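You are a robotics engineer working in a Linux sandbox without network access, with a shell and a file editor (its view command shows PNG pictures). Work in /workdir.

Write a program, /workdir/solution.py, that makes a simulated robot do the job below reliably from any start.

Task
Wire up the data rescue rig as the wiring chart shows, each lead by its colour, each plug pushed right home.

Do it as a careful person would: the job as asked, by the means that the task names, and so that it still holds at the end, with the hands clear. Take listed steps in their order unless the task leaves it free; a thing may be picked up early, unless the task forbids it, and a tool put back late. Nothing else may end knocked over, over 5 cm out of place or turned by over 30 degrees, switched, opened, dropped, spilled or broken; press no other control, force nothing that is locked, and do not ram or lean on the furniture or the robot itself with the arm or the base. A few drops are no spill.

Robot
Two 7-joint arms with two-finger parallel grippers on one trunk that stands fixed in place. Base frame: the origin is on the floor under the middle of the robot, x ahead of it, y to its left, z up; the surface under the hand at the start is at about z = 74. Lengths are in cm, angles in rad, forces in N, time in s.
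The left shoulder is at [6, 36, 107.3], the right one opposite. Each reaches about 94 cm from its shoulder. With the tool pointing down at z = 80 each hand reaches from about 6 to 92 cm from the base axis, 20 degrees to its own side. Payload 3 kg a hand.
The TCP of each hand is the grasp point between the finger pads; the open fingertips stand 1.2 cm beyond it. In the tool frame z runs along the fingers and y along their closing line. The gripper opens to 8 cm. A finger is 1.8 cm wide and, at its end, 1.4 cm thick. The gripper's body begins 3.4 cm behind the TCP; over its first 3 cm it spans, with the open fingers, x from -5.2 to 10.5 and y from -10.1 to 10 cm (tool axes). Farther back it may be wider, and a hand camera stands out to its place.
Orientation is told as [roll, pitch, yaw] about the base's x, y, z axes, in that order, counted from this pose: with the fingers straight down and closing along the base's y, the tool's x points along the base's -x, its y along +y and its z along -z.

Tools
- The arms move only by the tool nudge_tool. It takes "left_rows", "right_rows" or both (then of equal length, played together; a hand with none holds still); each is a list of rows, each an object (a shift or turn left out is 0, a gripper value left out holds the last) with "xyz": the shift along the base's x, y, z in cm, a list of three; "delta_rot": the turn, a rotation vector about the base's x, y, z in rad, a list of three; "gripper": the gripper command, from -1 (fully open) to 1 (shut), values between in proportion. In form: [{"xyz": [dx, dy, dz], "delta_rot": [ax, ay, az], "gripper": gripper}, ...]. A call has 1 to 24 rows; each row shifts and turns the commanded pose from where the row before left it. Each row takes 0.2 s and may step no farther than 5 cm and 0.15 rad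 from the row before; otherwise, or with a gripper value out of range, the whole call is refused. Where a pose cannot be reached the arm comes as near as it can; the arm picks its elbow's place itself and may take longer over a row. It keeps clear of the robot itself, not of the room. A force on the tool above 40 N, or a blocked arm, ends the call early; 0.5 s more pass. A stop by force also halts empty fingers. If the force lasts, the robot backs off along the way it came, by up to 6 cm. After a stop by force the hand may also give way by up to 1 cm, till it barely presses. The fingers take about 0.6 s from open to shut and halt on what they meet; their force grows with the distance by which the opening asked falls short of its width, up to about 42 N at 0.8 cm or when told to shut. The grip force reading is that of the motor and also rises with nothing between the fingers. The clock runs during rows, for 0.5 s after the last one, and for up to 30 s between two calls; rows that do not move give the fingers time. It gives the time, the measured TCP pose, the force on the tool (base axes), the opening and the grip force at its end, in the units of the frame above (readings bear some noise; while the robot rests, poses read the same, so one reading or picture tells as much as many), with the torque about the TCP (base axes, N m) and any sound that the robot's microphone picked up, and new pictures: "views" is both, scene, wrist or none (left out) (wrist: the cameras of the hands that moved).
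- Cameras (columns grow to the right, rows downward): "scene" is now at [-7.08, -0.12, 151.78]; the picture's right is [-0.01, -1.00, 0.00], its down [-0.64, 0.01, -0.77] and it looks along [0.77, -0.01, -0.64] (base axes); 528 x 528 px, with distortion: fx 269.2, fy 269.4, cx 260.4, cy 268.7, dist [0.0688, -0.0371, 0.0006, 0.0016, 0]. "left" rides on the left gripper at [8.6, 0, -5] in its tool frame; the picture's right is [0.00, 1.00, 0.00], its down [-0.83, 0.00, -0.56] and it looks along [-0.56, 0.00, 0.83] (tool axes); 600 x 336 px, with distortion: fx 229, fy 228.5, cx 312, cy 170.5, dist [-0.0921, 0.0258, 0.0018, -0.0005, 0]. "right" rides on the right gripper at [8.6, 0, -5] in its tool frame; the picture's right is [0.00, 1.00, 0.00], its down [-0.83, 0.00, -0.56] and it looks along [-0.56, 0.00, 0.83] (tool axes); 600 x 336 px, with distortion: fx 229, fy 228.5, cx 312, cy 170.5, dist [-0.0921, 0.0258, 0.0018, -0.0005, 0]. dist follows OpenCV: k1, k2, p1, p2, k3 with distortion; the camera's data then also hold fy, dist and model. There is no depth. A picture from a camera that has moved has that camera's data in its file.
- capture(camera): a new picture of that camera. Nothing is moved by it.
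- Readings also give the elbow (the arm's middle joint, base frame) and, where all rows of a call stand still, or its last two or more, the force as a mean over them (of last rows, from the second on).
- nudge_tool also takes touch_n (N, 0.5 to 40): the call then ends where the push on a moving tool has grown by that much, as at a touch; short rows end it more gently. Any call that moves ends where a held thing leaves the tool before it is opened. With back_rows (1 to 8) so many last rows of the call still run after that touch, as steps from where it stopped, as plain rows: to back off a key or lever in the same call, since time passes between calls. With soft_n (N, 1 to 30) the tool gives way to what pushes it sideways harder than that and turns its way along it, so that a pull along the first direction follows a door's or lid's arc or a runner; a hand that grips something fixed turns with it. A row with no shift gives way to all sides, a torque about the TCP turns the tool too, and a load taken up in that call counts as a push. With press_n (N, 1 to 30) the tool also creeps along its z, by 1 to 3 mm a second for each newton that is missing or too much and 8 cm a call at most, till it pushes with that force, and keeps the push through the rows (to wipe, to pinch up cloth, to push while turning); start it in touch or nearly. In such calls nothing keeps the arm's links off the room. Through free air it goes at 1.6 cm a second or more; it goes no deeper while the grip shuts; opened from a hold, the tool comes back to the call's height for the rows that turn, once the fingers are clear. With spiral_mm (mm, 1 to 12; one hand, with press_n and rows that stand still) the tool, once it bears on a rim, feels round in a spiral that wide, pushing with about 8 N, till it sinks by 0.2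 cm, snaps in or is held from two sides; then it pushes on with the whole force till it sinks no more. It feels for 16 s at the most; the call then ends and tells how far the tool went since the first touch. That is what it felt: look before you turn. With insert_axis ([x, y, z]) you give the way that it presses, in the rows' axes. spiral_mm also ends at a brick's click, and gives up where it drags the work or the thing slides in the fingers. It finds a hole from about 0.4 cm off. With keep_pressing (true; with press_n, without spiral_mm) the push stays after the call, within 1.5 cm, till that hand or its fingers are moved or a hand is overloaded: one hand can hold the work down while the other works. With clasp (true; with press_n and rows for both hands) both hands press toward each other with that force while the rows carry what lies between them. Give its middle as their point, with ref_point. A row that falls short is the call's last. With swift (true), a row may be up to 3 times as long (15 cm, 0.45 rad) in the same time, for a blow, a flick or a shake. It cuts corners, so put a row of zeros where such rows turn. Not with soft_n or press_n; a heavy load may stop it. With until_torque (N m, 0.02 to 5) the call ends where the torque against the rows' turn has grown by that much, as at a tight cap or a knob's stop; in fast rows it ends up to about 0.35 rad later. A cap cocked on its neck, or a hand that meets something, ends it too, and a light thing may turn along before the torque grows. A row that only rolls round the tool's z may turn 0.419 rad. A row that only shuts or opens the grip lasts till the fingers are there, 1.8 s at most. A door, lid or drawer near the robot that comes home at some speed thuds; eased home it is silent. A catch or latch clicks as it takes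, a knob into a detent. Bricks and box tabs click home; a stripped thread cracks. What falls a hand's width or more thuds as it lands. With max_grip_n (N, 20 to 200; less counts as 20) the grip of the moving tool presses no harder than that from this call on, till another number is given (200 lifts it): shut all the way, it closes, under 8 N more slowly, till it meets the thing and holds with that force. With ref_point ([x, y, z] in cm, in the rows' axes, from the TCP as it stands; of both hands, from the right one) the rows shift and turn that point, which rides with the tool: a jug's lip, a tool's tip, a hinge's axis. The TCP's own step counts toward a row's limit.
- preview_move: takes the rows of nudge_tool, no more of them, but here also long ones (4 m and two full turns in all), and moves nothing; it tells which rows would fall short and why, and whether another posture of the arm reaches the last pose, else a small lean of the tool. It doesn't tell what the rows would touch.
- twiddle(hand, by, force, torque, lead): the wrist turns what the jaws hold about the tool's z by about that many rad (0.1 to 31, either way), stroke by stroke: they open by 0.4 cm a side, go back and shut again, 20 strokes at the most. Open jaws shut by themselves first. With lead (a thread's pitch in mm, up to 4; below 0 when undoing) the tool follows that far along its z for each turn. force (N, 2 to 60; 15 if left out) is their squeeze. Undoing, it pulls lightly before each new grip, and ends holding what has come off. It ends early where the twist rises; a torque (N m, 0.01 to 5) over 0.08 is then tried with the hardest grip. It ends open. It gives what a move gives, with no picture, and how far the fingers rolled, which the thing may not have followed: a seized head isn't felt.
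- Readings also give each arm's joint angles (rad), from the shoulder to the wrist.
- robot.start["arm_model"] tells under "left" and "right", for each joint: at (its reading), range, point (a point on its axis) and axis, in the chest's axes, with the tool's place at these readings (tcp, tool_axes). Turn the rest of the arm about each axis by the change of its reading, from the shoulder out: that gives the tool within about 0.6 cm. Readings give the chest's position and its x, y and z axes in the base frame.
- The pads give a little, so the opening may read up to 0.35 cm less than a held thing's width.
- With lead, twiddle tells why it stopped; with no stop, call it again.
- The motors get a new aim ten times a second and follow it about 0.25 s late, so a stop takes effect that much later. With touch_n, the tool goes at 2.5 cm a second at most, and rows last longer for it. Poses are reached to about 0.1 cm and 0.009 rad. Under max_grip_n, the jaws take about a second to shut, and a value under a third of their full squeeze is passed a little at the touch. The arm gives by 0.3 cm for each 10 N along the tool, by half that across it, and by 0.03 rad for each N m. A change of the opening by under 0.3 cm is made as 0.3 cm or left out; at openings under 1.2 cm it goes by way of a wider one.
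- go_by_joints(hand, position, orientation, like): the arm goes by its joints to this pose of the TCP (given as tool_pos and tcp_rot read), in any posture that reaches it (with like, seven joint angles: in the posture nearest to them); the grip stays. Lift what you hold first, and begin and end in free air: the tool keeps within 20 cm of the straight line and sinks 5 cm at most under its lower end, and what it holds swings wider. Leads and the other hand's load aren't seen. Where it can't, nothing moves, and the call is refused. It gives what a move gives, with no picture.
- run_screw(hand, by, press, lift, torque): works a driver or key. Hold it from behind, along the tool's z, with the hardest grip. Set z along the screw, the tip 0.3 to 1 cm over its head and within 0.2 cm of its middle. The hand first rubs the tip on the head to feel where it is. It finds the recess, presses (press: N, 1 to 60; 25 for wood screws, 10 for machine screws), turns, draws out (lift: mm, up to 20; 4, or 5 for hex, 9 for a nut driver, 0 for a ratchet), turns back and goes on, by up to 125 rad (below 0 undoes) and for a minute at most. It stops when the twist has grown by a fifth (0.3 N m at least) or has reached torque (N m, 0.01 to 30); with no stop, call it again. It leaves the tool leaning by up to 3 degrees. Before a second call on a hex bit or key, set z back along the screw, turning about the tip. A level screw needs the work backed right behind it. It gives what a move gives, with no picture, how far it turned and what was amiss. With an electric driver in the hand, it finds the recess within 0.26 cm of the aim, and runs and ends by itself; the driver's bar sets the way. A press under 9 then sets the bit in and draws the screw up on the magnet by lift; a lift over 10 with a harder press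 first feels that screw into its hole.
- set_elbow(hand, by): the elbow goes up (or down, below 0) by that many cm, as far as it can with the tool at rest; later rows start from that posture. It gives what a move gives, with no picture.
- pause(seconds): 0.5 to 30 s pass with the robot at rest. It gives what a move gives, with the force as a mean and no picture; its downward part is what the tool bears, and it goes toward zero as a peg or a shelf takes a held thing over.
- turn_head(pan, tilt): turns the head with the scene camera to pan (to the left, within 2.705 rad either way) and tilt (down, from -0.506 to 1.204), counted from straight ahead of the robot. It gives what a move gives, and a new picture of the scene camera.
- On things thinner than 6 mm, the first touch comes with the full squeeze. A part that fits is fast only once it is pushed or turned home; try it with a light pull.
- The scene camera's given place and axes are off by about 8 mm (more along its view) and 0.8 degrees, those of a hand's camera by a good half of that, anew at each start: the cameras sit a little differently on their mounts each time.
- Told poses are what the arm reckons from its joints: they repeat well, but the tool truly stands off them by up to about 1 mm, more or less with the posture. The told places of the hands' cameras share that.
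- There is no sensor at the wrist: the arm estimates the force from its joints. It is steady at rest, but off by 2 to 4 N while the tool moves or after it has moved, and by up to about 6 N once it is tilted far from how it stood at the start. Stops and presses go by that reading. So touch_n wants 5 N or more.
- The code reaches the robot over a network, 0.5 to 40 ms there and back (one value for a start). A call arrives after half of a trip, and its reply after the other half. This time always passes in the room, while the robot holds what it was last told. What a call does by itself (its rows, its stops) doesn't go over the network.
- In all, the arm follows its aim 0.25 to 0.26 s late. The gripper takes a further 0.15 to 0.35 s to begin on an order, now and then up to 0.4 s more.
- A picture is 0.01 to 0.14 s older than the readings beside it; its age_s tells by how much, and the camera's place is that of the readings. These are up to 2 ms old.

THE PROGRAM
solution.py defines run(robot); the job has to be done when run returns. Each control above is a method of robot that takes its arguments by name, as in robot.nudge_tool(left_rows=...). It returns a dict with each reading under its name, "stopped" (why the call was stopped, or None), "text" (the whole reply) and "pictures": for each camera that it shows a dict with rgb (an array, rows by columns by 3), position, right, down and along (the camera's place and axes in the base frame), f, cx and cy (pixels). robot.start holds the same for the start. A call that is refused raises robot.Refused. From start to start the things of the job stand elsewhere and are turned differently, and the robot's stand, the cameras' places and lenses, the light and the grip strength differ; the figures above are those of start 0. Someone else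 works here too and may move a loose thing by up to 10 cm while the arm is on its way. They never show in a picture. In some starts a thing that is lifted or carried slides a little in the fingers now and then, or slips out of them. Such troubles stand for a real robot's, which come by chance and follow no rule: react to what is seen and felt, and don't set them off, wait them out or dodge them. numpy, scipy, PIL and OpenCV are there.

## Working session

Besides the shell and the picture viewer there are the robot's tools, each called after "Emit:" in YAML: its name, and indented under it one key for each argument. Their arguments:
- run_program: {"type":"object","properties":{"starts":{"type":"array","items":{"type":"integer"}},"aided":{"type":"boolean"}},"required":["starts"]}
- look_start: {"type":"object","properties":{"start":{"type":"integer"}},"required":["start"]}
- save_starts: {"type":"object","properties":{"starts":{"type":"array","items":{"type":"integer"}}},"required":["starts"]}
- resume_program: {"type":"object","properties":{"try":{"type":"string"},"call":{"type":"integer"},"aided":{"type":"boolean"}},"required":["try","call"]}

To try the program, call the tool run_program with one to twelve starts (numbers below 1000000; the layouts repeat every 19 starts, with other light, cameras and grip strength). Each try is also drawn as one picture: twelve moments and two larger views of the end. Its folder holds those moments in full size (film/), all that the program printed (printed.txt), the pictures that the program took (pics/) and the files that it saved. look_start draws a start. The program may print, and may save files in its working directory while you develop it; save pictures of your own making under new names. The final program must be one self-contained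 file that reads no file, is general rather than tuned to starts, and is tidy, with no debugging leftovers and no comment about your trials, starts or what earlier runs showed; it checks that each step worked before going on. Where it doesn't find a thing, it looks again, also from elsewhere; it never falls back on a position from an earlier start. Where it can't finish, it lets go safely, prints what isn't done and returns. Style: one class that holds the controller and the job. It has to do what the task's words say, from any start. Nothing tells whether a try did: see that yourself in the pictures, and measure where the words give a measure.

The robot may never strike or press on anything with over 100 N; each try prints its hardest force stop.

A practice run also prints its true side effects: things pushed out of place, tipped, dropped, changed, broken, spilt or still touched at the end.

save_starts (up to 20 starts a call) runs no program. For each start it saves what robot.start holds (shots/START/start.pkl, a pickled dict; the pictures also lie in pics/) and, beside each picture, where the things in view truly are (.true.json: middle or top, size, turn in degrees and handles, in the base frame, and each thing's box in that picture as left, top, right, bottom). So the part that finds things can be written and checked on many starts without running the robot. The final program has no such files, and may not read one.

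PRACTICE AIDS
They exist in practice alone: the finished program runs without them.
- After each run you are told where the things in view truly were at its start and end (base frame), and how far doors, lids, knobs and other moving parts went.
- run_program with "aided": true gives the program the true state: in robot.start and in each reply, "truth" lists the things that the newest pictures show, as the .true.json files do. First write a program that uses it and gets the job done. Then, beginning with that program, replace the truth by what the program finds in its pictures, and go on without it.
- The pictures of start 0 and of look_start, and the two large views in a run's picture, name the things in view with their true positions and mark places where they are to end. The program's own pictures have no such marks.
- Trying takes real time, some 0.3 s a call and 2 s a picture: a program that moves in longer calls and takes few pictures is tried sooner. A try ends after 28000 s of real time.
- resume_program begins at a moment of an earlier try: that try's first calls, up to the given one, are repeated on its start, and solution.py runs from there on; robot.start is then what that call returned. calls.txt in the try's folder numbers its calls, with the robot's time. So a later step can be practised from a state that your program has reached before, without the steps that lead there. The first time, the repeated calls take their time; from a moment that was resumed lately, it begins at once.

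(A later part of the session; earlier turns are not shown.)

Emit:
run_program:
  starts: [114,117,119,123,127,150,132,153,156,135,107,111]

```text
start 114: the program ran to its end; ended at 679 s after 444 calls; force stops 0; side effects: none; picture: runs/051_start114/film.png
truly, at the start (base frame, cm): red lead middle [58.3, 14.7, 74.3]; red plug middle [57.6, 36.7, 74.6], turned 2.0 degrees; red plug middle [59.1, -7.3, 74.6], turned -178.0 degrees; yellow lead middle [47.4, 7.7, 74.3]; yellow plug middle [46.6, 33.2, 74.6], turned 2.0 degrees; yellow plug middle [48.3, -17.8, 74.6], turned -178.0 degrees; blue lead middle [53.2, -3.2, 74.2]; blue plug middle [53.5, 18.8, 74.5], turned -1.0 degrees; blue plug middle [53.0, -25.2, 74.5], turned 179.0 degrees; green lead middle [55.4, -16.5, 74.3]; green plug middle [55.1, 5.7, 74.6], turned 1.0 degrees; green plug middle [55.8, -38.7, 74.6], turned -179.0 degrees; cleaning pen middle [59.9, 49.7, 80.3], turned -90.0 degrees; screen cleaner middle [53.3, 49.7, 79.6], turned -90.0 degrees; lithium cell middle [56.5, -54.7, 75.3], turned -90.0 degrees; lithium cell middle [61.7, -54.7, 75.3], turned 90.0 degrees
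truly, at the end (base frame, cm): red lead middle [51.8, 23.7, 75.6]; red plug middle [62.2, 30.3, 77.2], turned -90.0 degrees; red plug middle [62.2, 12.7, 77.2], turned -90.0 degrees; yellow lead middle [50.2, 10.2, 75.4]; yellow plug middle [62.2, 22.7, 77.2], turned -90.0 degrees; yellow plug middle [62.2, -2.8, 77.2], turned -90.0 degrees; blue lead middle [51.4, 1.1, 75.6]; blue plug middle [62.2, 6.3, 77.2], turned -90.0 degrees; blue plug middle [62.2, -7.5, 77.2], turned -90.0 degrees; green lead middle [50.9, -22.9, 75.5]; green plug middle [62.4, -17.2, 77.2], turned -90.0 degrees; green plug middle [62.4, -26.1, 77.2], turned -90.0 degrees; soft brush middle [50.0, 56.3, 79.9], turned -90.0 degrees; screen cleaner middle [53.3, 49.7, 79.6], turned -90.0 degrees; swab tube middle [56.6, 56.3, 79.7], turned -90.0 degrees; cleaning pen middle [59.9, 49.7, 80.3], turned -90.0 degrees
All eight plugs are home.
 0:g-y. 1:g-y. 2:d-g. 3:c-g 4:g-g. 5:r-b 6:d-b. 7:c-b 8:g-b. 9:r-r 10:d-r. 11:c-r 12:g-r. p-0.01 p0.06 p-0.08 p0.07 p0.06 p-0.02 p0.06 p-0.00

start 117: the program ran to its end; ended at 687 s after 443 calls; force stops 0; side effects: none; picture: runs/051_start117/film.png
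truly, at the start (base frame, cm): red lead middle [57.0, 13.9, 74.7]; red plug middle [56.9, 35.4, 74.6], turned -7.0 degrees; red plug middle [51.2, -5.5, 74.8], turned 140.0 degrees; yellow lead middle [46.4, -6.5, 74.3]; yellow plug middle [47.2, 19.0, 74.6], turned -2.0 degrees; yellow plug middle [45.7, -32.0, 74.6], turned 178.0 degrees; blue lead middle [50.9, 4.2, 74.2]; blue plug middle [52.5, 25.1, 74.5], turned -27.0 degrees; blue plug middle [52.8, -17.6, 74.5], turned 177.0 degrees; green lead middle [58.4, -4.0, 74.3]; green plug middle [58.3, 18.2, 74.6], turned 0.0 degrees; green plug middle [58.5, -26.2, 74.6], turned -180.0 degrees; cleaning pen middle [59.9, 49.7, 80.3], turned -90.0 degrees; screen cleaner middle [53.3, 49.7, 79.6], turned -90.0 degrees; wiring chart middle [88.6, -7.8, 87.3], turned -90.0 degrees; swab tube middle [56.6, 56.3, 79.7], turned -90.0 degrees
truly, at the end (base frame, cm): red lead middle [51.6, 23.4, 75.4]; red plug middle [62.2, 30.3, 77.2], turned -90.0 degrees; red plug middle [62.2, 12.7, 77.2], turned -90.0 degrees; yellow lead middle [50.7, 8.8, 75.3]; yellow plug middle [62.2, 22.7, 77.2], turned -90.0 degrees; yellow plug middle [62.2, -2.8, 77.2], turned -90.0 degrees; blue lead middle [52.0, 2.2, 75.6]; blue plug middle [62.2, 6.3, 77.2], turned -90.0 degrees; blue plug middle [62.2, -7.6, 77.2], turned -90.0 degrees; green lead middle [51.1, -23.7, 75.6]; green plug middle [62.4, -17.2, 77.2], turned -90.0 degrees; green plug middle [62.4, -26.1, 77.2], turned -90.0 degrees; soft brush middle [50.0, 56.3, 79.9], turned -90.0 degrees; screen cleaner middle [53.3, 49.7, 79.6], turned -90.0 degrees; swab tube middle [56.6, 56.3, 79.7], turned -90.0 degrees; cleaning pen middle [59.9, 49.7, 80.3], turned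 -90.0 degrees
All eight plugs are home.
 0:d-b. 1:g-y. 2:g-y. 3:r-g 4:d-g. 5:c-g 6:g-g. 7:g-b. 8:r-r 9:d-r. 10:c-r 11:c-r 12:g-r. p0.01 p0.05 p-0.06 p0.02 p0.03 p0.02 p0.04 p-0.06

start 119: the program ran to its end; ended at 618 s after 413 calls; force stops 0; side effects: none; picture: runs/051_start119/film.png
truly, at the start (base frame, cm): red lead middle [45.3, 10.4, 74.3]; red plug middle [47.3, 32.4, 74.6], turned -5.0 degrees; red plug middle [43.2, -11.5, 74.6], turned 175.0 degrees; yellow lead middle [59.1, 8.7, 74.3]; yellow plug middle [58.3, 34.2, 74.6], turned 2.0 degrees; yellow plug middle [59.9, -16.8, 74.6], turned -178.0 degrees; blue lead middle [56.6, -6.6, 74.2]; blue plug middle [53.1, 15.1, 74.5], turned 9.0 degrees; blue plug middle [60.3, -28.3, 74.5], turned -171.0 degrees; green lead middle [54.0, -17.7, 74.3]; green plug middle [57.3, 4.2, 74.7], turned -9.0 degrees; green plug middle [50.8, -39.7, 74.6], turned 172.0 degrees; cleaning pen middle [59.9, 44.7, 80.3], turned -90.0 degrees; screen cleaner middle [53.3, 44.7, 79.6], turned -90.0 degrees; air blower middle [63.2, 51.3, 80.5], turned -90.0 degrees; swab tube middle [56.6, 51.3, 79.7], turned -90.0 degrees
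truly, at the end (base frame, cm): red lead middle [52.0, 18.2, 75.3]; red plug middle [62.2, 25.3, 77.2], turned -90.0 degrees; red plug middle [62.2, 7.7, 77.2], turned -90.0 degrees; yellow lead middle [52.8, 5.7, 75.4]; yellow plug middle [62.2, 17.7, 77.2], turned -90.0 degrees; yellow plug middle [62.2, -7.8, 77.2], turned 96.0 degrees; blue lead middle [51.0, -5.4, 75.6]; blue plug middle [62.2, 1.3, 77.2], turned -90.0 degrees; blue plug middle [62.2, -12.5, 77.2], turned -90.0 degrees; green lead middle [50.8, -27.7, 75.6]; green plug middle [62.4, -22.2, 77.2], turned -90.0 degrees; green plug middle [62.4, -31.1, 77.2], turned -90.0 degrees; soft brush middle [50.0, 51.3, 79.9], turned -90.0 degrees; swab tube middle [56.6, 51.3, 79.7], turned -90.0 degrees; screen cleaner middle [53.3, 44.7, 79.6], turned -90.0 degrees; lithium cell middle [56.5, -59.7, 75.3], turned -90.0 degrees
All eight plugs are home.
 0:g-g. 1:r-g 2:g-g. 3:g-y. 4:d-b. 5:d-r. 6:g-r. 7:r-y 8:g-y. 9:c-b 10:g-b. p-0.05 p0.07 p0.03 p-0.03 p-0.01 p0.06 p0.01 p-0.03

start 123: the program ran to its end; ended at 674 s after 439 calls; force stops 0; side effects: none; picture: runs/051_start123/film.png
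truly, at the start (base frame, cm): red lead middle [50.9, 6.2, 74.5]; red plug middle [57.8, 27.1, 74.6], turned -15.0 degrees; red plug middle [46.3, -15.1, 74.6], turned 180.0 degrees; yellow lead middle [45.3, -1.9, 74.3]; yellow plug middle [46.5, 23.6, 74.6], turned -3.0 degrees; yellow plug middle [44.1, -27.4, 74.6], turned 177.0 degrees; blue lead middle [47.2, -14.4, 74.3]; blue plug middle [37.6, 2.7, 72.3], turned 66.0 degrees; blue plug middle [47.0, -35.5, 74.5], turned 167.0 degrees; green lead middle [58.8, -16.5, 74.3]; green plug middle [60.6, 5.7, 74.6], turned -5.0 degrees; green plug middle [57.0, -38.6, 74.6], turned 175.0 degrees; cleaning pen middle [59.9, 39.7, 80.3], turned -90.0 degrees; screen cleaner middle [53.3, 39.7, 79.6], turned -90.0 degrees; soft brush middle [50.0, 46.3, 79.9], turned -90.0 degrees; swab tube middle [56.6, 46.3, 79.7], turned -90.0 degrees
truly, at the end (base frame, cm): red lead middle [51.6, 13.3, 75.5]; red plug middle [62.2, 20.3, 77.2], turned -90.0 degrees; red plug middle [62.2, 2.7, 77.2], turned -90.0 degrees; yellow lead middle [50.3, 0.2, 75.3]; yellow plug middle [62.2, 12.7, 77.2], turned -90.0 degrees; yellow plug middle [62.2, -12.8, 77.2], turned -90.0 degrees; blue lead middle [56.0, -8.0, 76.7]; blue plug middle [62.2, -3.7, 77.2], turned 90.0 degrees; blue plug middle [62.2, -17.6, 77.2], turned -90.0 degrees; green lead middle [51.2, -33.7, 75.5]; green plug middle [62.4, -27.2, 77.2], turned -90.0 degrees; green plug middle [62.4, -36.1, 77.2], turned -90.0 degrees; soft brush middle [50.0, 46.3, 79.9], turned -90.0 degrees; swab tube middle [56.6, 46.3, 79.7], turned -90.0 degrees; screen cleaner middle [53.3, 39.7, 79.6], turned -90.0 degrees; lithium cell middle [56.5, -64.7, 75.3], turned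 -90.0 degrees
All eight plugs are home.
 0:c-b 1:g-y. 2:g-y. 3:g-b. 4:g-bT0.99. 5:r-g 6:d-g. 7:c-g 8:g-g. 9:r-r 10:d-r. 11:g-r. p0.01 p0.01 p0.00 p0.07 p0.08 p0.03 p-0.03 p0.04

start 127: the program ran to its end; ended at 711 s after 458 calls; force stops 0; side effects: none; picture: runs/051_start127/film.png
truly, at the start (base frame, cm): red lead middle [56.2, -1.8, 74.3]; red plug middle [61.2, 19.6, 74.6], turned -12.0 degrees; red plug middle [51.8, -23.4, 74.6], turned 168.0 degrees; yellow lead middle [65.3, 2.9, 74.3]; yellow plug middle [66.3, 28.4, 74.6], turned -2.0 degrees; yellow plug middle [64.5, -22.6, 74.6], turned 178.0 degrees; blue lead middle [55.8, -24.3, 74.2]; blue plug middle [57.5, -2.3, 74.5], turned -6.0 degrees; blue plug middle [54.6, -46.2, 74.5], turned 177.0 degrees; green lead middle [61.6, -13.3, 74.3]; green plug middle [61.0, 8.9, 74.6], turned 2.0 degrees; green plug middle [62.2, -35.5, 74.6], turned -178.0 degrees; lithium cell middle [61.5, -64.7, 75.3], turned -90.0 degrees; lithium cell middle [66.7, -64.7, 75.3], turned 90.0 degrees; lithium cell middle [71.9, -64.7, 75.3], turned -90.0 degrees
truly, at the end (base frame, cm): red lead middle [56.2, 11.8, 75.5]; red plug middle [67.2, 20.3, 77.2], turned -90.0 degrees; red plug middle [67.2, 2.7, 77.2], turned -90.0 degrees; yellow lead middle [56.4, -2.5, 75.3]; yellow plug middle [67.2, 12.7, 77.2], turned -90.0 degrees; yellow plug middle [67.2, -12.8, 77.2], turned -90.0 degrees; blue lead middle [56.1, -11.5, 75.6]; blue plug middle [67.2, -3.6, 77.2], turned -90.0 degrees; blue plug middle [67.2, -17.6, 77.2], turned -90.0 degrees; green lead middle [55.8, -32.5, 75.5]; green plug middle [67.4, -27.2, 77.2], turned -90.0 degrees; green plug middle [67.4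, -36.1, 77.2], turned -90.0 degrees; soft brush middle [55.0, 46.3, 79.9], turned -90.0 degrees; swab tube middle [61.6, 46.3, 79.7], turned -90.0 degrees; screen cleaner middle [58.3, 39.7, 79.6], turned -90.0 degrees; lithium cell middle [61.5, -64.7, 75.3], turned -90.0 degrees
Trying again: the right hand did not get down to its place
Trying again: the right hand did not get down to its place
All eight plugs are home.
 0:r-g 1:g-g. 2:r-r 3:g-r. 4:r-g 5:c-g! 6:c-g! 7:g-r. 8:g-b. 9:r-y 10:d-y. 11:g-b. 12:r-y 13:g-y. 14:g-g. p0.00 p-0.01 p0.04 p0.04 p0.01 p0.03 p0.04 p0.01

start 150: the program ran to its end; ended at 644 s after 440 calls; force stops 0; side effects: none; picture: runs/051_start150/film.png
truly, at the start (base frame, cm): red lead middle [46.0, 13.0, 74.3]; red plug middle [46.4, 35.0, 74.6], turned -1.0 degrees; red plug middle [45.6, -9.0, 74.6], turned 179.0 degrees; yellow lead middle [55.7, 15.2, 74.3]; yellow plug middle [61.2, 40.2, 74.6], turned -12.0 degrees; yellow plug middle [50.3, -9.7, 74.6], turned 168.0 degrees; blue lead middle [49.9, -2.0, 74.2]; blue plug middle [54.3, 19.6, 74.5], turned -11.0 degrees; blue plug middle [45.6, -23.6, 74.5], turned 168.0 degrees; green lead middle [60.8, -5.7, 74.3]; green plug middle [61.1, 16.5, 74.6], turned -1.0 degrees; green plug middle [60.4, -27.9, 74.6], turned 179.0 degrees; screen cleaner middle [53.3, 49.7, 79.6], turned -90.0 degrees; cleaning pen middle [59.9, 49.7, 80.3], turned -90.0 degrees; lithium cell middle [56.5, -54.7, 75.3], turned -90.0 degrees; lithium cell middle [61.7, -54.7, 75.3], turned 90.0 degrees
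truly, at the end (base frame, cm): red lead middle [51.2, 22.0, 75.5]; red plug middle [62.2, 30.3, 77.2], turned -90.0 degrees; red plug middle [62.2, 12.7, 77.2], turned -90.0 degrees; yellow lead middle [54.7, 13.8, 75.6]; yellow plug middle [62.2, 22.7, 77.2], turned -90.0 degrees; yellow plug middle [62.2, -2.8, 77.2], turned 160.0 degrees; blue lead middle [51.1, -1.5, 75.5]; blue plug middle [62.2, 6.3, 77.2], turned -90.0 degrees; blue plug middle [62.2, -7.6, 77.2], turned -90.0 degrees; green lead middle [51.4, -24.2, 75.5]; green plug middle [62.4, -17.2, 77.2], turned -90.0 degrees; green plug middle [62.4, -26.1, 77.2], turned -90.0 degrees; soft brush middle [50.0, 56.3, 79.9], turned -90.0 degrees; screen cleaner middle [53.3, 49.7, 79.6], turned -90.0 degrees; swab tube middle [56.6, 56.3, 79.7], turned -90.0 degrees; cleaning pen middle [59.9, 49.7, 80.3], turned -90.0 degrees
All eight plugs are home.
 0:g-y. 1:g-r. 2:g-r. 3:g-y. 4:d-b. 5:g-bx. 6:r-g 7:d-g. 8:c-g 9:g-g. p-0.03 p0.06 p0.09 p0.04 p0.09 p0.05 p0.00 p-0.09

start 132: the program ran to its end; ended at 809 s after 497 calls; force stops 0; side effects: none; picture: runs/051_start132/film.png
truly, at the start (base frame, cm): red lead middle [54.3, 17.2, 74.3]; red plug middle [55.7, 38.3, 74.6], turned 8.0 degrees; red plug middle [42.7, 1.0, 74.6], turned 118.0 degrees; yellow lead middle [60.8, 8.6, 74.3]; yellow plug middle [61.0, 34.1, 74.6], turned 1.0 degrees; yellow plug middle [62.0, -16.8, 74.6], turned -172.0 degrees; blue lead middle [49.2, 4.2, 74.2]; blue plug middle [54.9, 25.5, 74.5], turned -15.0 degrees; blue plug middle [43.7, -17.1, 74.5], turned 165.0 degrees; green lead middle [58.5, -5.8, 74.3]; green plug middle [54.3, 16.0, 74.7], turned 11.0 degrees; green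 plug middle [61.0, -27.8, 74.6], turned -179.0 degrees; lithium cell middle [56.5, -49.7, 75.3], turned -90.0 degrees; lithium cell middle [61.7, -49.7, 75.3], turned 90.0 degrees; lithium cell middle [66.9, -49.7, 75.3], turned -90.0 degrees; screen cleaner middle [53.3, 54.7, 79.6], turned -90.0 degrees
truly, at the end (base frame, cm): red lead middle [52.1, 28.8, 75.6]; red plug middle [62.2, 35.3, 77.2], turned -90.0 degrees; red plug middle [62.2, 17.7, 77.2], turned -90.0 degrees; yellow lead middle [56.2, 15.1, 75.3]; yellow plug middle [62.2, 27.7, 77.2], turned -90.0 degrees; yellow plug middle [62.2, 2.2, 77.2], turned -90.0 degrees; blue lead middle [51.9, 7.0, 75.4]; blue plug middle [62.2, 11.3, 77.2], turned -90.0 degrees; blue plug middle [62.2, -2.6, 77.2], turned -90.0 degrees; green lead middle [51.1, -18.4, 75.5]; green plug middle [62.4, -12.2, 77.2], turned -90.0 degrees; green plug middle [62.4, -21.1, 77.2], turned -90.0 degrees; soft brush middle [50.0, 61.3, 79.9], turned -90.0 degrees; screen cleaner middle [53.3, 54.7, 79.6], turned -90.0 degrees; swab tube middle [56.6, 61.3, 79.7], turned -90.0 degrees; cleaning pen middle [59.9, 54.7, 80.3], turned -90.0 degrees
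All eight plugs are home.
 0:g-b. 1:r-b 2:g-b. 3:r-y 4:c-r 5:c-y 6:d-y. 7:d-r. 8:r-y 9:c-r 10:c-r 11:g-r. 12:r-g 13:d-g. 14:g-g. 15:c-y 16:g-y. p0.01 p0.05 p0.03 p-0.03 p0.02 p-0.03 p0.05 p-0.03

start 153: the program ran to its end; ended at 774 s after 506 calls; force stops 0; side effects: none; picture: runs/051_start153/film.png
truly, at the start (base frame, cm): red lead middle [58.9, 4.9, 74.3]; red plug middle [59.6, 26.4, 74.6], turned -11.0 degrees; red plug middle [59.7, -16.6, 74.6], turned 171.0 degrees; yellow lead middle [53.4, 10.0, 74.3]; yellow plug middle [56.4, 35.3, 74.6], turned -7.0 degrees; yellow plug middle [50.5, -15.4, 74.6], turned 173.0 degrees; blue lead middle [65.4, 5.6, 74.2]; blue plug middle [65.4, 27.6, 74.5], turned 0.0 degrees; blue plug middle [65.4, -16.4, 74.5], turned 180.0 degrees; green lead middle [55.2, -7.1, 74.4]; green plug middle [61.4, 13.2, 74.7], turned -38.0 degrees; green plug middle [54.8, -29.0, 74.6], turned 172.0 degrees; cleaning pen middle [64.9, 49.7, 80.3], turned -90.0 degrees; screen cleaner middle [58.3, 49.7, 79.6], turned -90.0 degrees; swab tube middle [61.6, 56.3, 79.7], turned -90.0 degrees; soft brush middle [55.0, 56.3, 79.9], turned -90.0 degrees
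truly, at the end (base frame, cm): red lead middle [57.0, 18.9, 75.5]; red plug middle [67.2, 30.3, 77.2], turned -90.0 degrees; red plug middle [67.2, 12.7, 77.2], turned -90.0 degrees; yellow lead middle [56.5, 6.5, 75.6]; yellow plug middle [67.2, 22.7, 77.2], turned -90.0 degrees; yellow plug middle [67.2, -2.8, 77.2], turned -90.0 degrees; blue lead middle [58.2, 2.4, 75.4]; blue plug middle [67.2, 6.3, 77.2], turned -90.0 degrees; blue plug middle [67.2, -7.5, 77.2], turned -90.0 degrees; green lead middle [56.7, -19.2, 75.5]; green plug middle [67.4, -17.1, 77.2], turned -90.0 degrees; green plug middle [67.4, -26.0, 77.2], turned -90.0 degrees; soft brush middle [55.0, 56.3, 79.9], turned -90.0 degrees; screen cleaner middle [58.3, 49.7, 79.6], turned -90.0 degrees; swab tube middle [61.6, 56.3, 79.7], turned -90.0 degrees; cleaning pen middle [64.9, 49.7, 80.3], turned -90.0 degrees
Trying again: the red plug does not go into dock 12 V
All eight plugs are home.
 0:g-g. 1:r-g 2:g-g. 3:g-y. 4:g-y. 5:c-r 6:d-r. 7:g-rxxxx! L1.00 8:g-r. 9:r-b 10:r-b 11:d-b. 12:g-bT1.02. p-0.02 p0.01 p0.02 p0.03 p0.07 p0.02 p-0.02 p0.03

start 156: the program ran to its end; ended at 717 s after 449 calls; force stops 0; side effects: none; picture: runs/051_start156/film.png
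truly, at the start (base frame, cm): red lead middle [49.8, 4.1, 74.4]; red plug middle [55.5, 25.3, 74.6], turned -15.0 degrees; red plug middle [43.4, -16.8, 74.6], turned 163.0 degrees; yellow lead middle [50.3, 7.0, 74.3]; yellow plug middle [49.4, 32.5, 74.6], turned 2.0 degrees; yellow plug middle [51.4, -18.5, 74.6], turned -178.0 degrees; blue lead middle [60.8, -10.3, 74.2]; blue plug middle [60.6, 11.7, 74.5], turned 1.0 degrees; blue plug middle [61.1, -32.3, 74.5], turned -179.0 degrees; green lead middle [54.1, -7.0, 74.3]; green plug middle [55.2, 15.2, 74.6], turned -3.0 degrees; green plug middle [53.1, -29.2, 74.6], turned 177.0 degrees; cleaning pen middle [59.9, 54.7, 80.3], turned -90.0 degrees; screen cleaner middle [53.3, 54.7, 79.6], turned -90.0 degrees; soft brush middle [50.0, 61.3, 79.9], turned -90.0 degrees; swab tube middle [56.6, 61.3, 79.7], turned -90.0 degrees
truly, at the end (base frame, cm): red lead middle [54.6, 22.3, 75.8]; red plug middle [62.2, 35.3, 77.2], turned 90.0 degrees; red plug middle [62.2, 17.7, 77.2], turned -90.0 degrees; yellow lead middle [50.5, 13.7, 75.2]; yellow plug middle [62.2, 27.7, 77.2], turned -90.0 degrees; yellow plug middle [62.2, 2.2, 77.2], turned -90.0 degrees; blue lead middle [51.5, 2.4, 75.7]; blue plug middle [62.2, 11.3, 77.2], turned -90.0 degrees; blue plug middle [62.2, -2.6, 77.2], turned -90.0 degrees; green lead middle [51.9, -20.0, 75.8]; green plug middle [62.4, -12.2, 77.2], turned -90.0 degrees; green plug middle [62.4, -21.1, 77.2], turned -90.0 degrees; soft brush middle [50.0, 61.3, 79.9], turned -90.0 degrees; screen cleaner middle [53.3, 54.7, 79.6], turned -90.0 degrees; swab tube middle [56.6, 61.3, 79.7], turned -90.0 degrees; cleaning pen middle [59.9, 54.7, 80.3], turned -90.0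 degrees
All eight plugs are home.
 0:g-r. 1:d-y. 2:c-r 3:g-y. 4:g-r. 5:B-b 6:g-b. 7:c-g 8:d-g. 9:g-gT1.31. 10:r-b 11:g-b. p0.03 p0.02 p0.08 p0.06 p-0.03 p0.00 p0.05 p0.01

start 135: the program ran to its end; ended at 684 s after 443 calls; force stops 0; side effects: none; picture: runs/051_start135/film.png
truly, at the start (base frame, cm): red lead middle [49.1, 25.5, 74.3]; red plug middle [52.3, 47.3, 74.6], turned -9.0 degrees; red plug middle [45.8, 3.7, 74.6], turned 171.0 degrees; yellow lead middle [51.0, 7.3, 74.3]; yellow plug middle [52.7, 32.7, 74.6], turned -4.0 degrees; yellow plug middle [49.5, -18.2, 74.6], turned 176.0 degrees; blue lead middle [58.0, 8.0, 74.2]; blue plug middle [57.7, 30.0, 74.5], turned 1.0 degrees; blue plug middle [58.4, -14.0, 74.5], turned -179.0 degrees; green lead middle [55.0, -4.8, 74.3]; green plug middle [56.3, 17.4, 74.6], turned -3.0 degrees; green plug middle [53.8, -26.9, 74.6], turned 177.0 degrees; cleaning pen middle [59.9, 59.7, 80.3], turned -90.0 degrees; screen cleaner middle [53.3, 59.7, 79.6], turned -90.0 degrees; swab tube middle [56.6, 66.3, 79.7], turned -90.0 degrees; soft brush middle [50.0, 66.3, 79.9], turned -90.0 degrees
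truly, at the end (base frame, cm): red lead middle [51.2, 31.7, 75.5]; red plug middle [62.2, 40.3, 77.2], turned -90.0 degrees; red plug middle [62.2, 22.7, 77.2], turned -90.0 degrees; yellow lead middle [50.3, 19.0, 75.2]; yellow plug middle [62.2, 32.7, 77.2], turned -90.0 degrees; yellow plug middle [62.2, 7.2, 77.2], turned -90.0 degrees; blue lead middle [52.0, 7.9, 75.5]; blue plug middle [62.2, 16.3, 77.2], turned -90.0 degrees; blue plug middle [62.2, 2.4, 77.2], turned -90.0 degrees; green lead middle [50.9, -13.0, 75.5]; green plug middle [62.4, -7.2, 77.2], turned -90.0 degrees; green plug middle [62.4, -16.1, 77.2], turned -90.0 degrees; soft brush middle [50.0, 66.3, 79.9], turned -90.0 degrees; screen cleaner middle [53.3, 59.7, 79.6], turned -90.0 degrees; swab tube middle [56.6, 66.3, 79.7], turned -90.0 degrees; cleaning pen middle [59.9, 59.7, 80.3], turned -90.0 degrees
All eight plugs are home.
 0:g-r. 1:g-y. 2:g-y. 3:c-r 4:g-r. 5:r-b 6:d-b. 7:c-g 8:d-g. 9:g-g. 10:r-b 11:g-bT1.03. p0.04 p0.02 p0.07 p0.03 p0.02 p-0.01 p0.01 p-0.01

start 107: the program ran to its end; ended at 871 s after 580 calls; force stops 0; side effects: none; picture: runs/051_start107/film.png
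truly, at the start (base frame, cm): red lead middle [53.7, 27.1, 74.4]; red plug middle [56.3, 48.9, 74.6], turned -2.0 degrees; red plug middle [47.2, 6.4, 74.6], turned 156.0 degrees; yellow lead middle [54.4, 19.9, 74.3]; yellow plug middle [48.9, 44.8, 74.6], turned 13.0 degrees; yellow plug middle [59.7, -5.0, 74.6], turned -176.0 degrees; blue lead middle [57.0, 10.4, 74.4]; blue plug middle [56.9, 32.0, 74.5], turned 12.0 degrees; blue plug middle [54.4, -11.3, 74.5], turned 176.0 degrees; green lead middle [55.3, 4.6, 74.4]; green plug middle [59.6, 25.8, 74.6], turned -3.0 degrees; green plug middle [50.4, -16.4, 74.6], turned -177.0 degrees; wiring chart middle [85.1, -0.7, 87.3], turned -88.0 degrees; screen cleaner middle [53.3, 59.7, 79.6], turned -90.0 degrees; cleaning pen middle [59.9, 59.7, 80.3], turned -90.0 degrees; lithium cell middle [56.5, -44.7, 75.3], turned -90.0 degrees
truly, at the end (base frame, cm): red lead middle [55.2, 29.7, 76.0]; red plug middle [62.2, 40.3, 77.2], turned 97.0 degrees; red plug middle [62.2, 22.7, 77.2], turned -90.0 degrees; yellow lead middle [50.3, 20.3, 75.3]; yellow plug middle [62.2, 32.7, 77.2], turned -90.0 degrees; yellow plug middle [62.2, 7.2, 77.2], turned -90.0 degrees; blue lead middle [51.0, 8.7, 75.6]; blue plug middle [62.2, 16.3, 77.2], turned -90.0 degrees; blue plug middle [62.2, 2.4, 77.2], turned -90.0 degrees; green lead middle [50.8, -11.6, 75.5]; green plug middle [62.4, -7.2, 77.2], turned -90.0 degrees; green plug middle [62.4, -16.1, 77.2], turned -90.0 degrees; soft brush middle [50.0, 66.3, 79.9], turned -90.0 degrees; screen cleaner middle [53.3, 59.7, 79.6], turned -90.0 degrees; swab tube middle [56.6, 66.3, 79.7], turned -90.0 degrees; cleaning pen middle [59.9, 59.7, 80.3], turned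 -90.0 degrees
Trying again: the green plug does not go into store LAN
All eight plugs are home.
 0:d-gxxxx! L1.00 1:g-r. 2:g-y. 3:c-r 4:c-r 5:g-rxx. 6:d-g. 7:r-y 8:g-g. 9:r-b 10:r-y 11:g-y. 12:c-b 13:d-b. 14:c-b 15:g-b. p0.05 p-0.04 p-0.05 p-0.03 p0.07 p0.04 p0.00 p0.02

start 111: the program ran to its end; ended at 688 s after 445 calls; force stops 0; side effects: none; picture: runs/051_start111/film.png
truly, at the start (base frame, cm): red lead middle [48.3, 25.8, 74.3]; red plug middle [45.8, 47.7, 74.6], turned 7.0 degrees; red plug middle [50.8, 3.9, 74.6], turned -172.0 degrees; yellow lead middle [51.9, 17.0, 74.3]; yellow plug middle [56.2, 42.1, 74.6], turned -10.0 degrees; yellow plug middle [47.6, -8.2, 74.6], turned 170.0 degrees; blue lead middle [60.0, 9.5, 74.2]; blue plug middle [60.1, 31.5, 74.5], turned 0.0 degrees; blue plug middle [60.0, -12.5, 74.5], turned 180.0 degrees; green lead middle [56.7, 0.5, 74.3]; green plug middle [62.2, 22.0, 74.7], turned -15.0 degrees; green plug middle [52.5, -21.3, 74.6], turned 170.0 degrees; wiring chart middle [88.8, 4.2, 87.3], turned -94.0 degrees; cleaning pen middle [59.9, 59.7, 80.3], turned -90.0 degrees; screen cleaner middle [53.3, 59.7, 79.6], turned -90.0 degrees
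truly, at the end (base frame, cm): red lead middle [51.4, 33.4, 75.9]; red plug middle [62.2, 40.3, 77.2], turned -90.0 degrees; red plug middle [62.2, 22.7, 77.2], turned -172.0 degrees; yellow lead middle [50.8, 18.9, 75.5]; yellow plug middle [62.2, 32.7, 77.1], turned -173.0 degrees; yellow plug middle [62.2, 7.2, 77.2], turned -90.0 degrees; blue lead middle [51.2, 8.1, 75.5]; blue plug middle [62.2, 16.3, 77.2], turned -90.0 degrees; blue plug middle [62.2, 2.4, 77.2], turned -90.0 degrees; green lead middle [51.2, -13.8, 75.5]; green plug middle [62.4, -7.2, 77.2], turned -90.0 degrees; green plug middle [62.4, -16.1, 77.2], turned -90.0 degrees; soft brush middle [50.0, 66.3, 79.9], turned -90.0 degrees; screen cleaner middle [53.3, 59.7, 79.6], turned -90.0 degrees; swab tube middle [56.6, 66.3, 79.7], turned -90.0 degrees; cleaning pen middle [59.9, 59.7, 80.3], turned -90.0 degrees
All eight plugs are home.
 0:g-y. 1:r-y 2:g-y. 3:d-r. 4:g-r. 5:B-g 6:d-g. 7:c-g 8:r-b 9:d-b. 10:g-g. 11:c-b 12:g-b. p0.05 p-0.02 p0.05 p0.04 p0.02 p-0.04 p-0.00 p-0.01
```

```bash
cd /workdir; awk '/^CYCLE 7 /,/^CYCLE 8 /' runs/051_start153/log.txt | cut -c1-175 | head -60
```

```text
CYCLE 7 t 326.1 pic 48 cpu 0.4 seats g0.02 g-0.10 y-0.14 y-0.09 r-0.11
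  plugs [('r', -12.6, 1.4, -99.9, 0.0, 0.12), ('b', -3.0, 27.6, 89.6, 0.0, 0.15), ('b', -3.1, -16.2, -90.6, 0.0, 0.13)]
  PLAN grasp red [-12.65   1.38   0.6    0.     0.   -99.86] cost 2.9 {'socket': 'dock 12 V', 'hand': 'left', 'gap': 0.42, 'draw': None, 'covered': True}
     331.4 right [-31.83 -57.41  30.03   0.11   0.    -0.11] lag [ 0.21  0.32 -0.03] F [ 0. -0.  0.] 8.02 [-0.2 -0.5 -0.4  2.6 -0.2  1.  -0.4]  
     335.6 left [ -13.55   -2.14    9.07    0.11    9.97 -100.03] lag [ 0.29  0.07 -0.07] F [ 0. -0. -0.] 2.2 [ 0.4  0.6  0.3  1.9 -0.5  0.8 -0.7]  
   fit pic 52 red guess [-12.65   1.38   0.6    0.     0.   -99.86] -> [-12.62   1.46   0.6    0.     0.   -99.49] 0.1
     337.4 left [-12.77   1.76   9.07   0.4   -5.9  -99.29] lag [ 0.21  0.05 -0.07] F [-0. -1. -0.] 2.2 [ 0.1  0.6  0.5  2.  -0.3  0.6 -1. ]  
     338.5 left [-12.86   1.74   4.38  -0.11  -6.13 -99.29] lag [ 0.3   0.07 -0.07] F [ 0. -1. -1.] 2.2 [ 0.2  0.7  0.4  2.  -0.3  0.5 -1. ]  
     341.2 left [-12.51   1.74   1.69  -0.11  -6.13 -99.29] lag [ 0.25  0.13 -0.05] F [-1. -0. -0.] 2.2 [ 0.2  0.7  0.4  2.  -0.3  0.4 -1. ]  
     grip left 1.14 30.1  
     343.9 left [-12.1    4.23   2.04   0.    -6.13 -99.29] lag [ 0.25  0.11 -0.1 ] F [-0. -1. -0.] 1.14 [ 0.1  0.7  0.4  2.  -0.3  0.4 -1. ]  
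     353.1 left [-6.91 12.54  4.33 -0.23 -6.07 -0.22] lag [ 0.27  0.16 -0.04] F [-1.  1. -1.] 1.14 [ 0.4  0.6 -0.   2.1 -0.1  0.4  0.5]  
   fit pic 53 red guess [-6.57 12.53  3.24 -0.11  0.06 -0.24] -> [-6.57 12.63  3.24 -0.11  0.06 -0.24] 0.22
   fit pic 53 red guess [-6.57 12.53  3.24 -0.11  0.06 -0.24] -> [-6.57 12.62  3.6  -0.11  2.27 -0.24] 0.08
     354.6 left [-4.42 12.52  3.96  0.11 -8.42 -0.34] lag [ 0.25  0.09 -0.04] F [-1. -0. -2.] 1.14 [ 0.4  0.7 -0.   2.  -0.1  0.4  0.5]  
     355.9 left [-3.55 12.59  3.96  0.   -8.42 -0.34] lag [ 0.24  0.11 -0.08] F [-1. -0. -1.] 1.14 [ 0.4  0.7 -0.   2.  -0.1  0.4  0.5]  
   start push [-2.67 12.61  3.92 -0.11 -8.35 -0.  ]
     356.9 left [-3.37 12.59  3.96  0.   -8.42 -0.34] lag [ 0.31  0.12 -0.1 ] F [-1. -1. -0.] 1.14 [ 0.4  0.7 -0.   2.  -0.1  0.4  0.5]  
     357.8 left [-3.09 12.62  3.99  0.11 -8.42 -0.22] lag [ 0.28  0.09 -0.13] F [-2.  1.  0.] 1.1 [ 0.4  0.7 -0.   2.  -0.1  0.4  0.5]  
     358.8 left [-2.99 12.62  4.    0.11 -8.37 -0.11] lag [ 0.43  0.09 -0.14] F [-5.  3.  3.] 1.1 [ 0.4  0.7 -0.   1.9 -0.1  0.4  0.5]  
     359.7 left [-2.85 12.6   3.98  0.17 -8.31 -0.11] lag [ 0.54  0.11 -0.12] F [-10.   4.   4.] 1.1 [ 0.4  0.7 -0.   1.9 -0.1  0.4  0.5]  
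     360.7 left [-2.69 12.6   3.99  0.23 -8.08 -0.22] lag [ 0.63  0.11 -0.13] F [-12.   3.   3.] 1.1 [ 0.4  0.7 -0.   1.9 -0.1  0.4  0.4]  
     361.6 left [-2.64 12.59  3.95  0.34 -8.02 -0.22] lag [ 0.83  0.12 -0.09] F [-19.   5.   4.] 1.1 [ 0.4  0.7 -0.   1.9 -0.1  0.4  0.4]  
     362.6 left [-2.65 12.59  3.94  0.23 -8.08 -0.11] lag [ 0.54  0.12 -0.08] F [-10.   4.   2.] 1.1 [ 0.4  0.7 -0.   1.9 -0.1  0.4  0.4]  
   push (False, np.float64(0.02733873192723779))
     364.3 left [-5.43 12.45  4.04  0.   -8.37 -0.28] lag [ 0.26  0.16 -0.12] F [ 0.  0. -2.] 1.1 [ 0.4  0.6 -0.1  2.  -0.1  0.3  0.5]  
   fit pic 54 red guess [-5.09 12.54  3.32  0.11 -0.02 -0.26] -> [-5.09 12.55  3.32  0.11 -0.02 -0.26] 0.1
   fit pic 54 red guess [-5.09 12.54  3.32  0.11 -0.02 -0.26] -> [-5.09 12.55  3.33  0.11 -3.05 -0.26] 0.1
     365.6 left [-4.41 12.47  4.01  0.   -8.37 -0.28] lag [ 0.27  0.13 -0.09] F [ 0.  0. -1.] 1.1 [ 0.4  0.7 -0.   2.  -0.1  0.4  0.5]  
     366.9 left [-3.54 12.58  3.9   0.   -8.37 -0.28] lag [ 0.27  0.16 -0.07] F [-1. -0. -2.] 1.1 [ 0.4  0.7 -0.   2.  -0.1  0.4  0.5]  
   start push [-2.64 12.61  3.92 -0.11 -8.35 -0.  ]
     367.9 left [-3.28 12.59  3.94  0.   -8.37 -0.28] lag [ 0.26  0.16 -0.1 ] F [-1. -1. -1.] 1.1 [ 0.4  0.7 -0.   2.  -0.1  0.4  0.5]  
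     368.8 left [-3.05 12.61  3.91  0.11 -8.31 -0.22] lag [ 0.28  0.15 -0.07] F [-2.  0. -1.] 1.1 [ 0.4  0.7 -0.   1.9 -0.1  0.4  0.5]  
     369.8 left [-2.9  12.63  3.91  0.11 -8.31 -0.28] lag [ 0.38  0.13 -0.07] F [-5. -0.  0.] 1.1 [ 0.4  0.7 -0.   1.9 -0.1  0.4  0.4]  
     370.7 left [-2.78 12.6   3.91  0.11 -8.19 -0.34] lag [ 0.51  0.16 -0.07] F [-8.  1.  1.] 1.1 [ 0.4  0.7 -0.   1.9 -0.1  0.4  0.4]  
     371.7 left [-2.72 12.62  3.93  0.17 -8.08 -0.22] lag [ 0.7   0.14 -0.09] F [-14.   3.   3.] 1.1 [ 0.4  0.7 -0.   1.9 -0.1  0.4  0.4]  
     372.6 left [-2.66 12.62  3.94  0.29 -7.91 -0.22] lag [ 0.89  0.14 -0.1 ] F [-20.   5.   5.] 1.1 [ 0.4  0.7 -0.   1.9 -0.1  0.4  0.4]  
     373.6 left [-2.6  12.61  3.88  0.29 -7.73 -0.17] lag [ 1.08  0.15 -0.04] F [-25.   4.   6.] 1.1 [ 0.4  0.7 -0.   1.9 -0.1  0.4  0.4]  
     374.5 left [-2.49 12.61  3.82  0.29 -7.51 -0.22] lag [1.22 0.15 0.02] F [-28.   4.   5.] 1.1 [ 0.4  0.7 -0.   1.9 -0.1  0.4  0.4]  
     375.5 left [-2.5  12.61  3.8   0.11 -7.79 -0.28] lag [0.63 0.15 0.04] F [-11.   1.   1.] 1.1 [ 0.4  0.7 -0.   1.9 -0.1  0.4  0.4]  
   push (False, np.float64(0.1500215642205882))
     377.2 left [-5.37 12.41  4.03  0.   -8.42 -0.34] lag [ 0.23  0.19 -0.11] F [ 0. -1. -1.] 1.1 [ 0.4  0.6 -0.1  2.  -0.1  0.3  0.5]  
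   fit pic 55 red guess [-5.18 12.51  3.31  0.11 -0.08 -0.32] -> [-5.18 12.49  3.31  0.11 -0.08 -0.32] 0.11
   fit pic 55 red guess [-5.18 12.51  3.31  0.11 -0.08 -0.32] -> [-5.18 12.49  3.4   0.11 -1.74 -0.32] 0.09
     378.4 left [-4.25 12.53  4.18  0.11 -8.42 -0.34] lag [ 0.26  0.09 -0.06] F [-0. -1. -0.] 1.1 [ 0.4  0.7 -0.   2.  -0.1  0.4  0.5]  
     379.8 left [-3.4  12.58  4.19  0.   -8.42 -0.34] lag [ 0.27  0.13 -0.13] F [-1.  0. -1.] 1.1 [ 0.4  0.7 -0.   2.  -0.1  0.4  0.5]  
   start push [-2.49 12.62  4.12 -0.11 -8.35 -0.  ]
     380.7 left [-3.16 12.55  4.1   0.   -8.42 -0.34] lag [ 0.28  0.18 -0.08] F [-1. -1. -1.] 1.1 [ 0.4  0.7 -0.   2.  -0.1  0.4  0.5]  
     381.7 left [-2.92 12.58  4.03  0.11 -8.31 -0.34] lag [ 0.29  0.15 -0.01] F [-1. -0. -2.] 1.1 [ 0.4  0.7 -0.   1.9 -0.1  0.4  0.4]  
     382.6 left [-2.76 12.62  3.94  0.11 -7.96 -0.22] lag [0.38 0.11 0.08] F [-4.  1. -3.] 1.1 [ 0.4  0.7 -0.   1.9 -0.1  0.4  0.4]  
     383.6 left [-2.64 12.61  3.92  0.23 -7.96 -0.22] lag [0.51 0.12 0.1 ] F [-7.  2. -3.] 1.1 [ 0.4  0.7 -0.   1.9 -0.1  0.4  0.4]  
     384.5 left [-2.57 12.62  3.96  0.23 -7.91 -0.22] lag [0.69 0.11 0.06] F [-13.   3.  -1.] 1.1 [ 0.4  0.7 -0.   1.9 -0.1  0.4  0.4]  
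     385.5 left [-2.5  12.61  3.94  0.29 -7.68 -0.22] lag [0.87 0.12 0.08] F [-17.   3.   0.] 1.1 [ 0.4  0.7 -0.   1.9 -0.1  0.4  0.4]  
     386.4 left [-2.5  12.61  3.94  0.17 -7.79 -0.22] lag [0.6  0.12 0.08] F [-11.   3.  -1.] 1.1 [ 0.4  0.7 -0.   1.9 -0.1  0.4  0.4]  
   push (False, np.float64(-0.009930216502959333))
     388.2 left [-5.18 12.45  4.24  0.   -8.37 -0.28] lag [ 0.19  0.17 -0.12] F [-1. -1. -1.] 1.1 [ 0.4  0.6 -0.1  2.  -0.1  0.3  0.5]  
   fit pic 56 red guess [-4.98 12.53  3.52  0.11 -0.02 -0.26] -> [-4.98 12.55  3.52  0.11 -0.02 -0.26] 0.1
   fit pic 56 red guess [-4.98 12.53  3.52  0.11 -0.02 -0.26] -> [-4.98 12.55  3.58  0.11 -1.65 -0.26] 0.1
     389.4 left [-4.2  12.48  3.76  0.   -8.37 -0.28] lag [ 0.2   0.13 -0.04] F [-1. -1. -0.] 1.1 [ 0.4  0.7 -0.   2.  -0.1  0.4  0.5]  
     390.8 left [-3.47 12.53  3.78  0.   -8.37 -0.28] lag [ 0.27  0.2  -0.1 ] F [-1. -0. -2.] 1.1 [ 0.4  0.7 -0.   2.  -0.1  0.4  0.5]  
```

```bash
cd /workdir && awk '/^CYCLE 0 /,/^CYCLE 1 /' runs/051_start107/log.txt | cut -c1-175 | head -52
```

```text
CYCLE 0 t 19.4 pic 10 cpu 1.1 seats 
  plugs [('r', -7.3, 38.8, 88.7, 0.0, 0.11), ('r', -16.4, -3.4, -114.7, 0.0, 0.12), ('y', -3.7, -14.9, -85.4, 0.0, 0.12), ('y', -14.7, 34.8, 102.7, 0.0, 0.17), ('b', -6.6, 21.
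  PLAN grasp green [-13.14 -25.96   0.65   0.     0.   -86.59] cost 1.3 {'socket': 'store LAN', 'hand': 'right', 'gap': 0.15, 'draw': array([-16.  , -42.  ,  14.69,   0.  ,  -
     24.4 left [-26.4   46.89  29.96   0.    -0.23  -0.17] lag [-0.04  0.05  0.04] F [ 0. -2.  1.] 8.0 [ 0.  -0.6 -0.6  2.6 -0.4  1.  -0.3]  
     28.8 right [-12.83 -29.4    8.98   0.11   9.8  -86.58] lag [-0.1  -0.05  0.02] F [ 0.  1. -0.] 2.45 [ 0.4  0.3 -0.   2.5  0.5  0.4  1.4]  
   fit pic 14 green guess [-13.14 -25.96   0.65   0.     0.   -86.59] -> [-12.97 -26.21   0.65   0.     0.   -86.5 ] 0.08
     30.6 right [-12.87 -25.79   8.98   0.06  -6.02 -86.46] lag [-0.12 -0.06  0.02] F [-2.  1. -1.] 2.45 [ 0.7  0.3 -0.3  2.4 -0.   0.5  2. ]  
     31.8 right [-12.95 -25.76   4.06   0.06  -6.02 -86.46] lag [-0.04 -0.09 -0.02] F [-1.  2.  1.] 2.45 [ 0.8  0.5 -0.3  2.4  0.1  0.4  1.9]  
     34.3 right [-12.95 -25.88   1.45   0.06  -6.02 -86.58] lag [-0.08 -0.07 -0.03] F [-1.  2. -1.] 2.45 [ 0.9  0.5 -0.4  2.4  0.3  0.3  1.8]  
     grip right 1.41 43.2  
     47.7 right [-15.96 -41.92  14.71   0.17  -6.02 -89.96] lag [-0.04 -0.08 -0.02] F [-1.  1.  0.] 1.41 [ 0.8 -0.  -0.7  2.7 -0.3  0.5  1.9]  
     52.9 right [ -6.96 -25.92   8.51  -0.11  -6.13   0.05] lag [-0.04 -0.13 -0.01] F [-3.  1. -0.] 1.41 [ 0.5  0.4 -0.1  2.3 -0.   0.3  0.4]  
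     56.0 right [ -6.92 -25.89   4.03   0.    -6.13   0.05] lag [-0.1  -0.16 -0.02] F [-1.  2.  0.] 1.41 [ 0.5  0.5 -0.1  2.3 -0.   0.3  0.4]  
   fit pic 15 green guess [ -6.6  -25.89   3.22  -0.06  -0.06   0.05] -> [ -6.6  -25.76   3.22  -0.06  -0.06   0.05] 0.08
   fit pic 15 green guess [ -6.6  -25.89   3.22  -0.06  -0.06   0.05] -> [ -6.6  -25.76   3.08  -0.06 -12.37   0.05] 0.06
     57.4 right [ -4.33 -26.     3.93   0.23  -0.23   0.23] lag [-0.07 -0.18 -0.05] F [-0.  2. -1.] 1.41 [ 0.4  0.6 -0.   2.1  0.   0.4  0.3]  
     58.5 right [ -3.79 -26.13   3.89   0.23  -0.23   0.17] lag [-0.08 -0.22 -0.06] F [-0.  2. -2.] 1.41 [ 0.4  0.6 -0.   2.1  0.   0.5  0.3]  
   start push [ -2.9  -26.18   3.88   0.06  -0.     0.01]
     59.5 right [ -3.56 -26.22   3.88   0.23  -0.23   0.17] lag [-0.06 -0.16 -0.05] F [-0.  2. -2.] 1.41 [ 0.4  0.6 -0.   2.1  0.   0.5  0.3]  
     60.4 right [ -3.27 -26.2    3.86   0.23  -0.23   0.17] lag [-0.1  -0.18 -0.03] F [-0.  2. -1.] 1.41 [ 0.4  0.6 -0.   2.1  0.   0.5  0.3]  
     61.3 right [ -3.06 -26.18   3.87   0.23  -0.23   0.17] lag [-0.06 -0.2  -0.04] F [-1.  2. -2.] 1.41 [ 0.4  0.6 -0.   2.1  0.   0.5  0.3]  
     62.2 right [ -2.79 -26.24   3.86   0.23  -0.23   0.17] lag [-0.08 -0.14 -0.03] F [-1.  2. -1.] 1.41 [ 0.4  0.6 -0.   2.1  0.   0.5  0.3]  
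     63.1 right [ -2.65 -26.19   3.84   0.23  -0.11   0.17] lag [ 0.03 -0.19 -0.01] F [-4.  2. -1.] 1.41 [ 0.4  0.6 -0.   2.1  0.   0.5  0.3]  
     64.1 right [ -2.57 -26.19   3.83   0.11   0.11   0.17] lag [ 0.2  -0.19 -0.  ] F [-10.   2.   2.] 1.41 [ 0.4  0.6 -0.   2.1  0.   0.5  0.3]  
     65.0 right [ -2.48 -26.21   3.85   0.     0.23   0.23] lag [ 0.36 -0.17 -0.02] F [-14.   2.   3.] 1.41 [ 0.4  0.6 -0.   2.1  0.   0.5  0.3]  
     65.9 right [ -2.25 -26.18   3.9    0.11   0.29   0.17] lag [ 0.38 -0.2  -0.07] F [-17.   1.   4.] 1.41 [ 0.4  0.6 -0.   2.   0.   0.5  0.3]  
     66.8 right [ -2.24 -26.18   3.91   0.11   0.52   0.11] lag [ 0.62 -0.2  -0.08] F [-24.  -1.   7.] 1.41 [ 0.4  0.6 -0.   2.   0.   0.5  0.3]  
     67.8 right [ -2.21 -26.19   3.92   0.     0.69   0.23] lag [ 0.84 -0.19 -0.09] F [-31.  -2.   9.] 1.41 [ 0.4  0.6 -0.   2.   0.   0.5  0.3]  
     68.7 right [ -2.19 -26.17   3.89  -0.11   0.8    0.23] lag [ 0.91 -0.21 -0.06] F [-31.  -1.   8.] 1.41 [ 0.4  0.6 -0.   2.   0.   0.5  0.3]  
     69.6 right [ -2.15 -26.17   3.88  -0.11   0.8    0.23] lag [ 0.96 -0.21 -0.05] F [-33.  -3.   9.] 1.41 [ 0.4  0.6 -0.   2.   0.   0.5  0.3]  
     70.5 right [ -2.14 -26.18   3.87   0.11   0.4    0.23] lag [ 0.16 -0.2  -0.04] F [-11.   2.   1.] 1.41 [ 0.4  0.6 -0.   2.   0.   0.5  0.3]  
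   push (False, np.float64(0.7498013044076188))
     72.2 right [ -5.32 -26.     3.92   0.11   0.     0.05] lag [-0.08 -0.18 -0.04] F [-1.  1.  2.] 1.41 [ 0.4  0.5 -0.   2.2  0.   0.4  0.3]  
   fit pic 16 green guess [ -5.1  -25.87   2.94   0.06  -6.24   0.04] -> [ -5.1  -25.84   2.94   0.06  -6.24   0.04] 0.07
   fit pic 16 green guess [ -5.1  -25.87   2.94   0.06  -6.24   0.04] -> [ -5.1  -25.84   2.96   0.06  -6.01   0.04] 0.07
     73.4 right [ -4.36 -26.08   3.89   0.11   0.     0.17] lag [-0.04 -0.13 -0.01] F [-2.  2. -0.] 1.41 [ 0.4  0.6 -0.   2.1  0.   0.4  0.3]  
     74.5 right [ -3.76 -26.11   3.94   0.11   0.     0.05] lag [-0.08 -0.22 -0.07] F [-1.  2. -1.] 1.41 [ 0.4  0.6 -0.   2.1  0.   0.5  0.3]  
   start push [ -2.9  -26.21   3.88   0.06  -0.     0.01]
     75.4 right [ -3.55 -26.19   3.91   0.11   0.     0.05] lag [-0.04 -0.19 -0.07] F [-2.  2. -0.] 1.41 [ 0.4  0.6 -0.   2.1  0.   0.5  0.3]  
     76.3 right [ -3.29 -26.15   3.91   0.11   0.     0.05] lag [-0.05 -0.23 -0.07] F [-2.  1. -0.] 1.41 [ 0.4  0.6 -0.   2.1  0.   0.5  0.3]  
     77.3 right [ -3.03 -26.25   3.93   0.11   0.     0.05] lag [-0.06 -0.13 -0.09] F [-1.  0. -0.] 1.41 [ 0.4  0.6 -0.   2.1  0.   0.5  0.3]  
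     78.2 right [ -2.78 -26.2    3.89   0.11   0.     0.05] lag [-0.06 -0.18 -0.05] F [-2.  1. -0.] 1.41 [ 0.4  0.6 -0.   2.1  0.   0.5  0.3]  
     79.1 right [ -2.64 -26.18   3.88   0.11   0.11   0.05] lag [ 0.05 -0.2  -0.04] F [-5.  0.  0.] 1.41 [ 0.4  0.6 -0.   2.1  0.   0.5  0.3]  
     80.0 right [ -2.63 -26.19   3.89   0.     0.29   0.11] lag [ 0.29 -0.19 -0.05] F [-13.   0.   3.] 1.41 [ 0.4  0.6 -0.   2.1  0.   0.5  0.3]  
     81.0 right [ -2.44 -26.21   3.9    0.     0.29   0.05] lag [ 0.35 -0.17 -0.06] F [-14.  -0.   3.] 1.41 [ 0.4  0.6 -0.   2.1  0.   0.5  0.3]  
     81.9 right [ -2.25 -26.18   3.9    0.     0.52   0.17] lag [ 0.41 -0.2  -0.06] F [-16.   1.   3.] 1.41 [ 0.4  0.6 -0.   2.   0.   0.5  0.3]  
     82.8 right [ -2.23 -26.18   3.91   0.     0.63   0.05] lag [ 0.64 -0.2  -0.07] F [-21.  -1.   5.] 1.41 [ 0.4  0.6 -0.   2.   0.   0.5  0.3]  
     83.7 right [ -2.2  -26.18   3.92   0.     0.8   -0.  ] lag [ 0.86 -0.2  -0.08] F [-27.  -3.   7.] 1.41 [ 0.4  0.6 -0.   2.   0.   0.5  0.3]  
     84.6 right [ -2.13 -26.19   3.93  -0.11   1.09   0.17] lag [ 1.04 -0.19 -0.09] F [-34.  -2.  10.] 1.41 [ 0.4  0.6 -0.   2.   0.   0.5  0.3]  
     85.5 right [ -2.12 -26.19   3.91   0.     0.52   0.17] lag [ 0.26 -0.19 -0.07] F [-12.   2.   3.] 1.41 [ 0.4  0.6 -0.   2.   0.   0.5  0.3]  
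   push (False, np.float64(0.7698008861167853))
     87.3 right [ -5.33 -26.04   3.95   0.11   0.     0.05] lag [-0.07 -0.17 -0.07] F [-0.  1. -1.] 1.41 [ 0.4  0.5 -0.   2.2  0.   0.4  0.3]  
```

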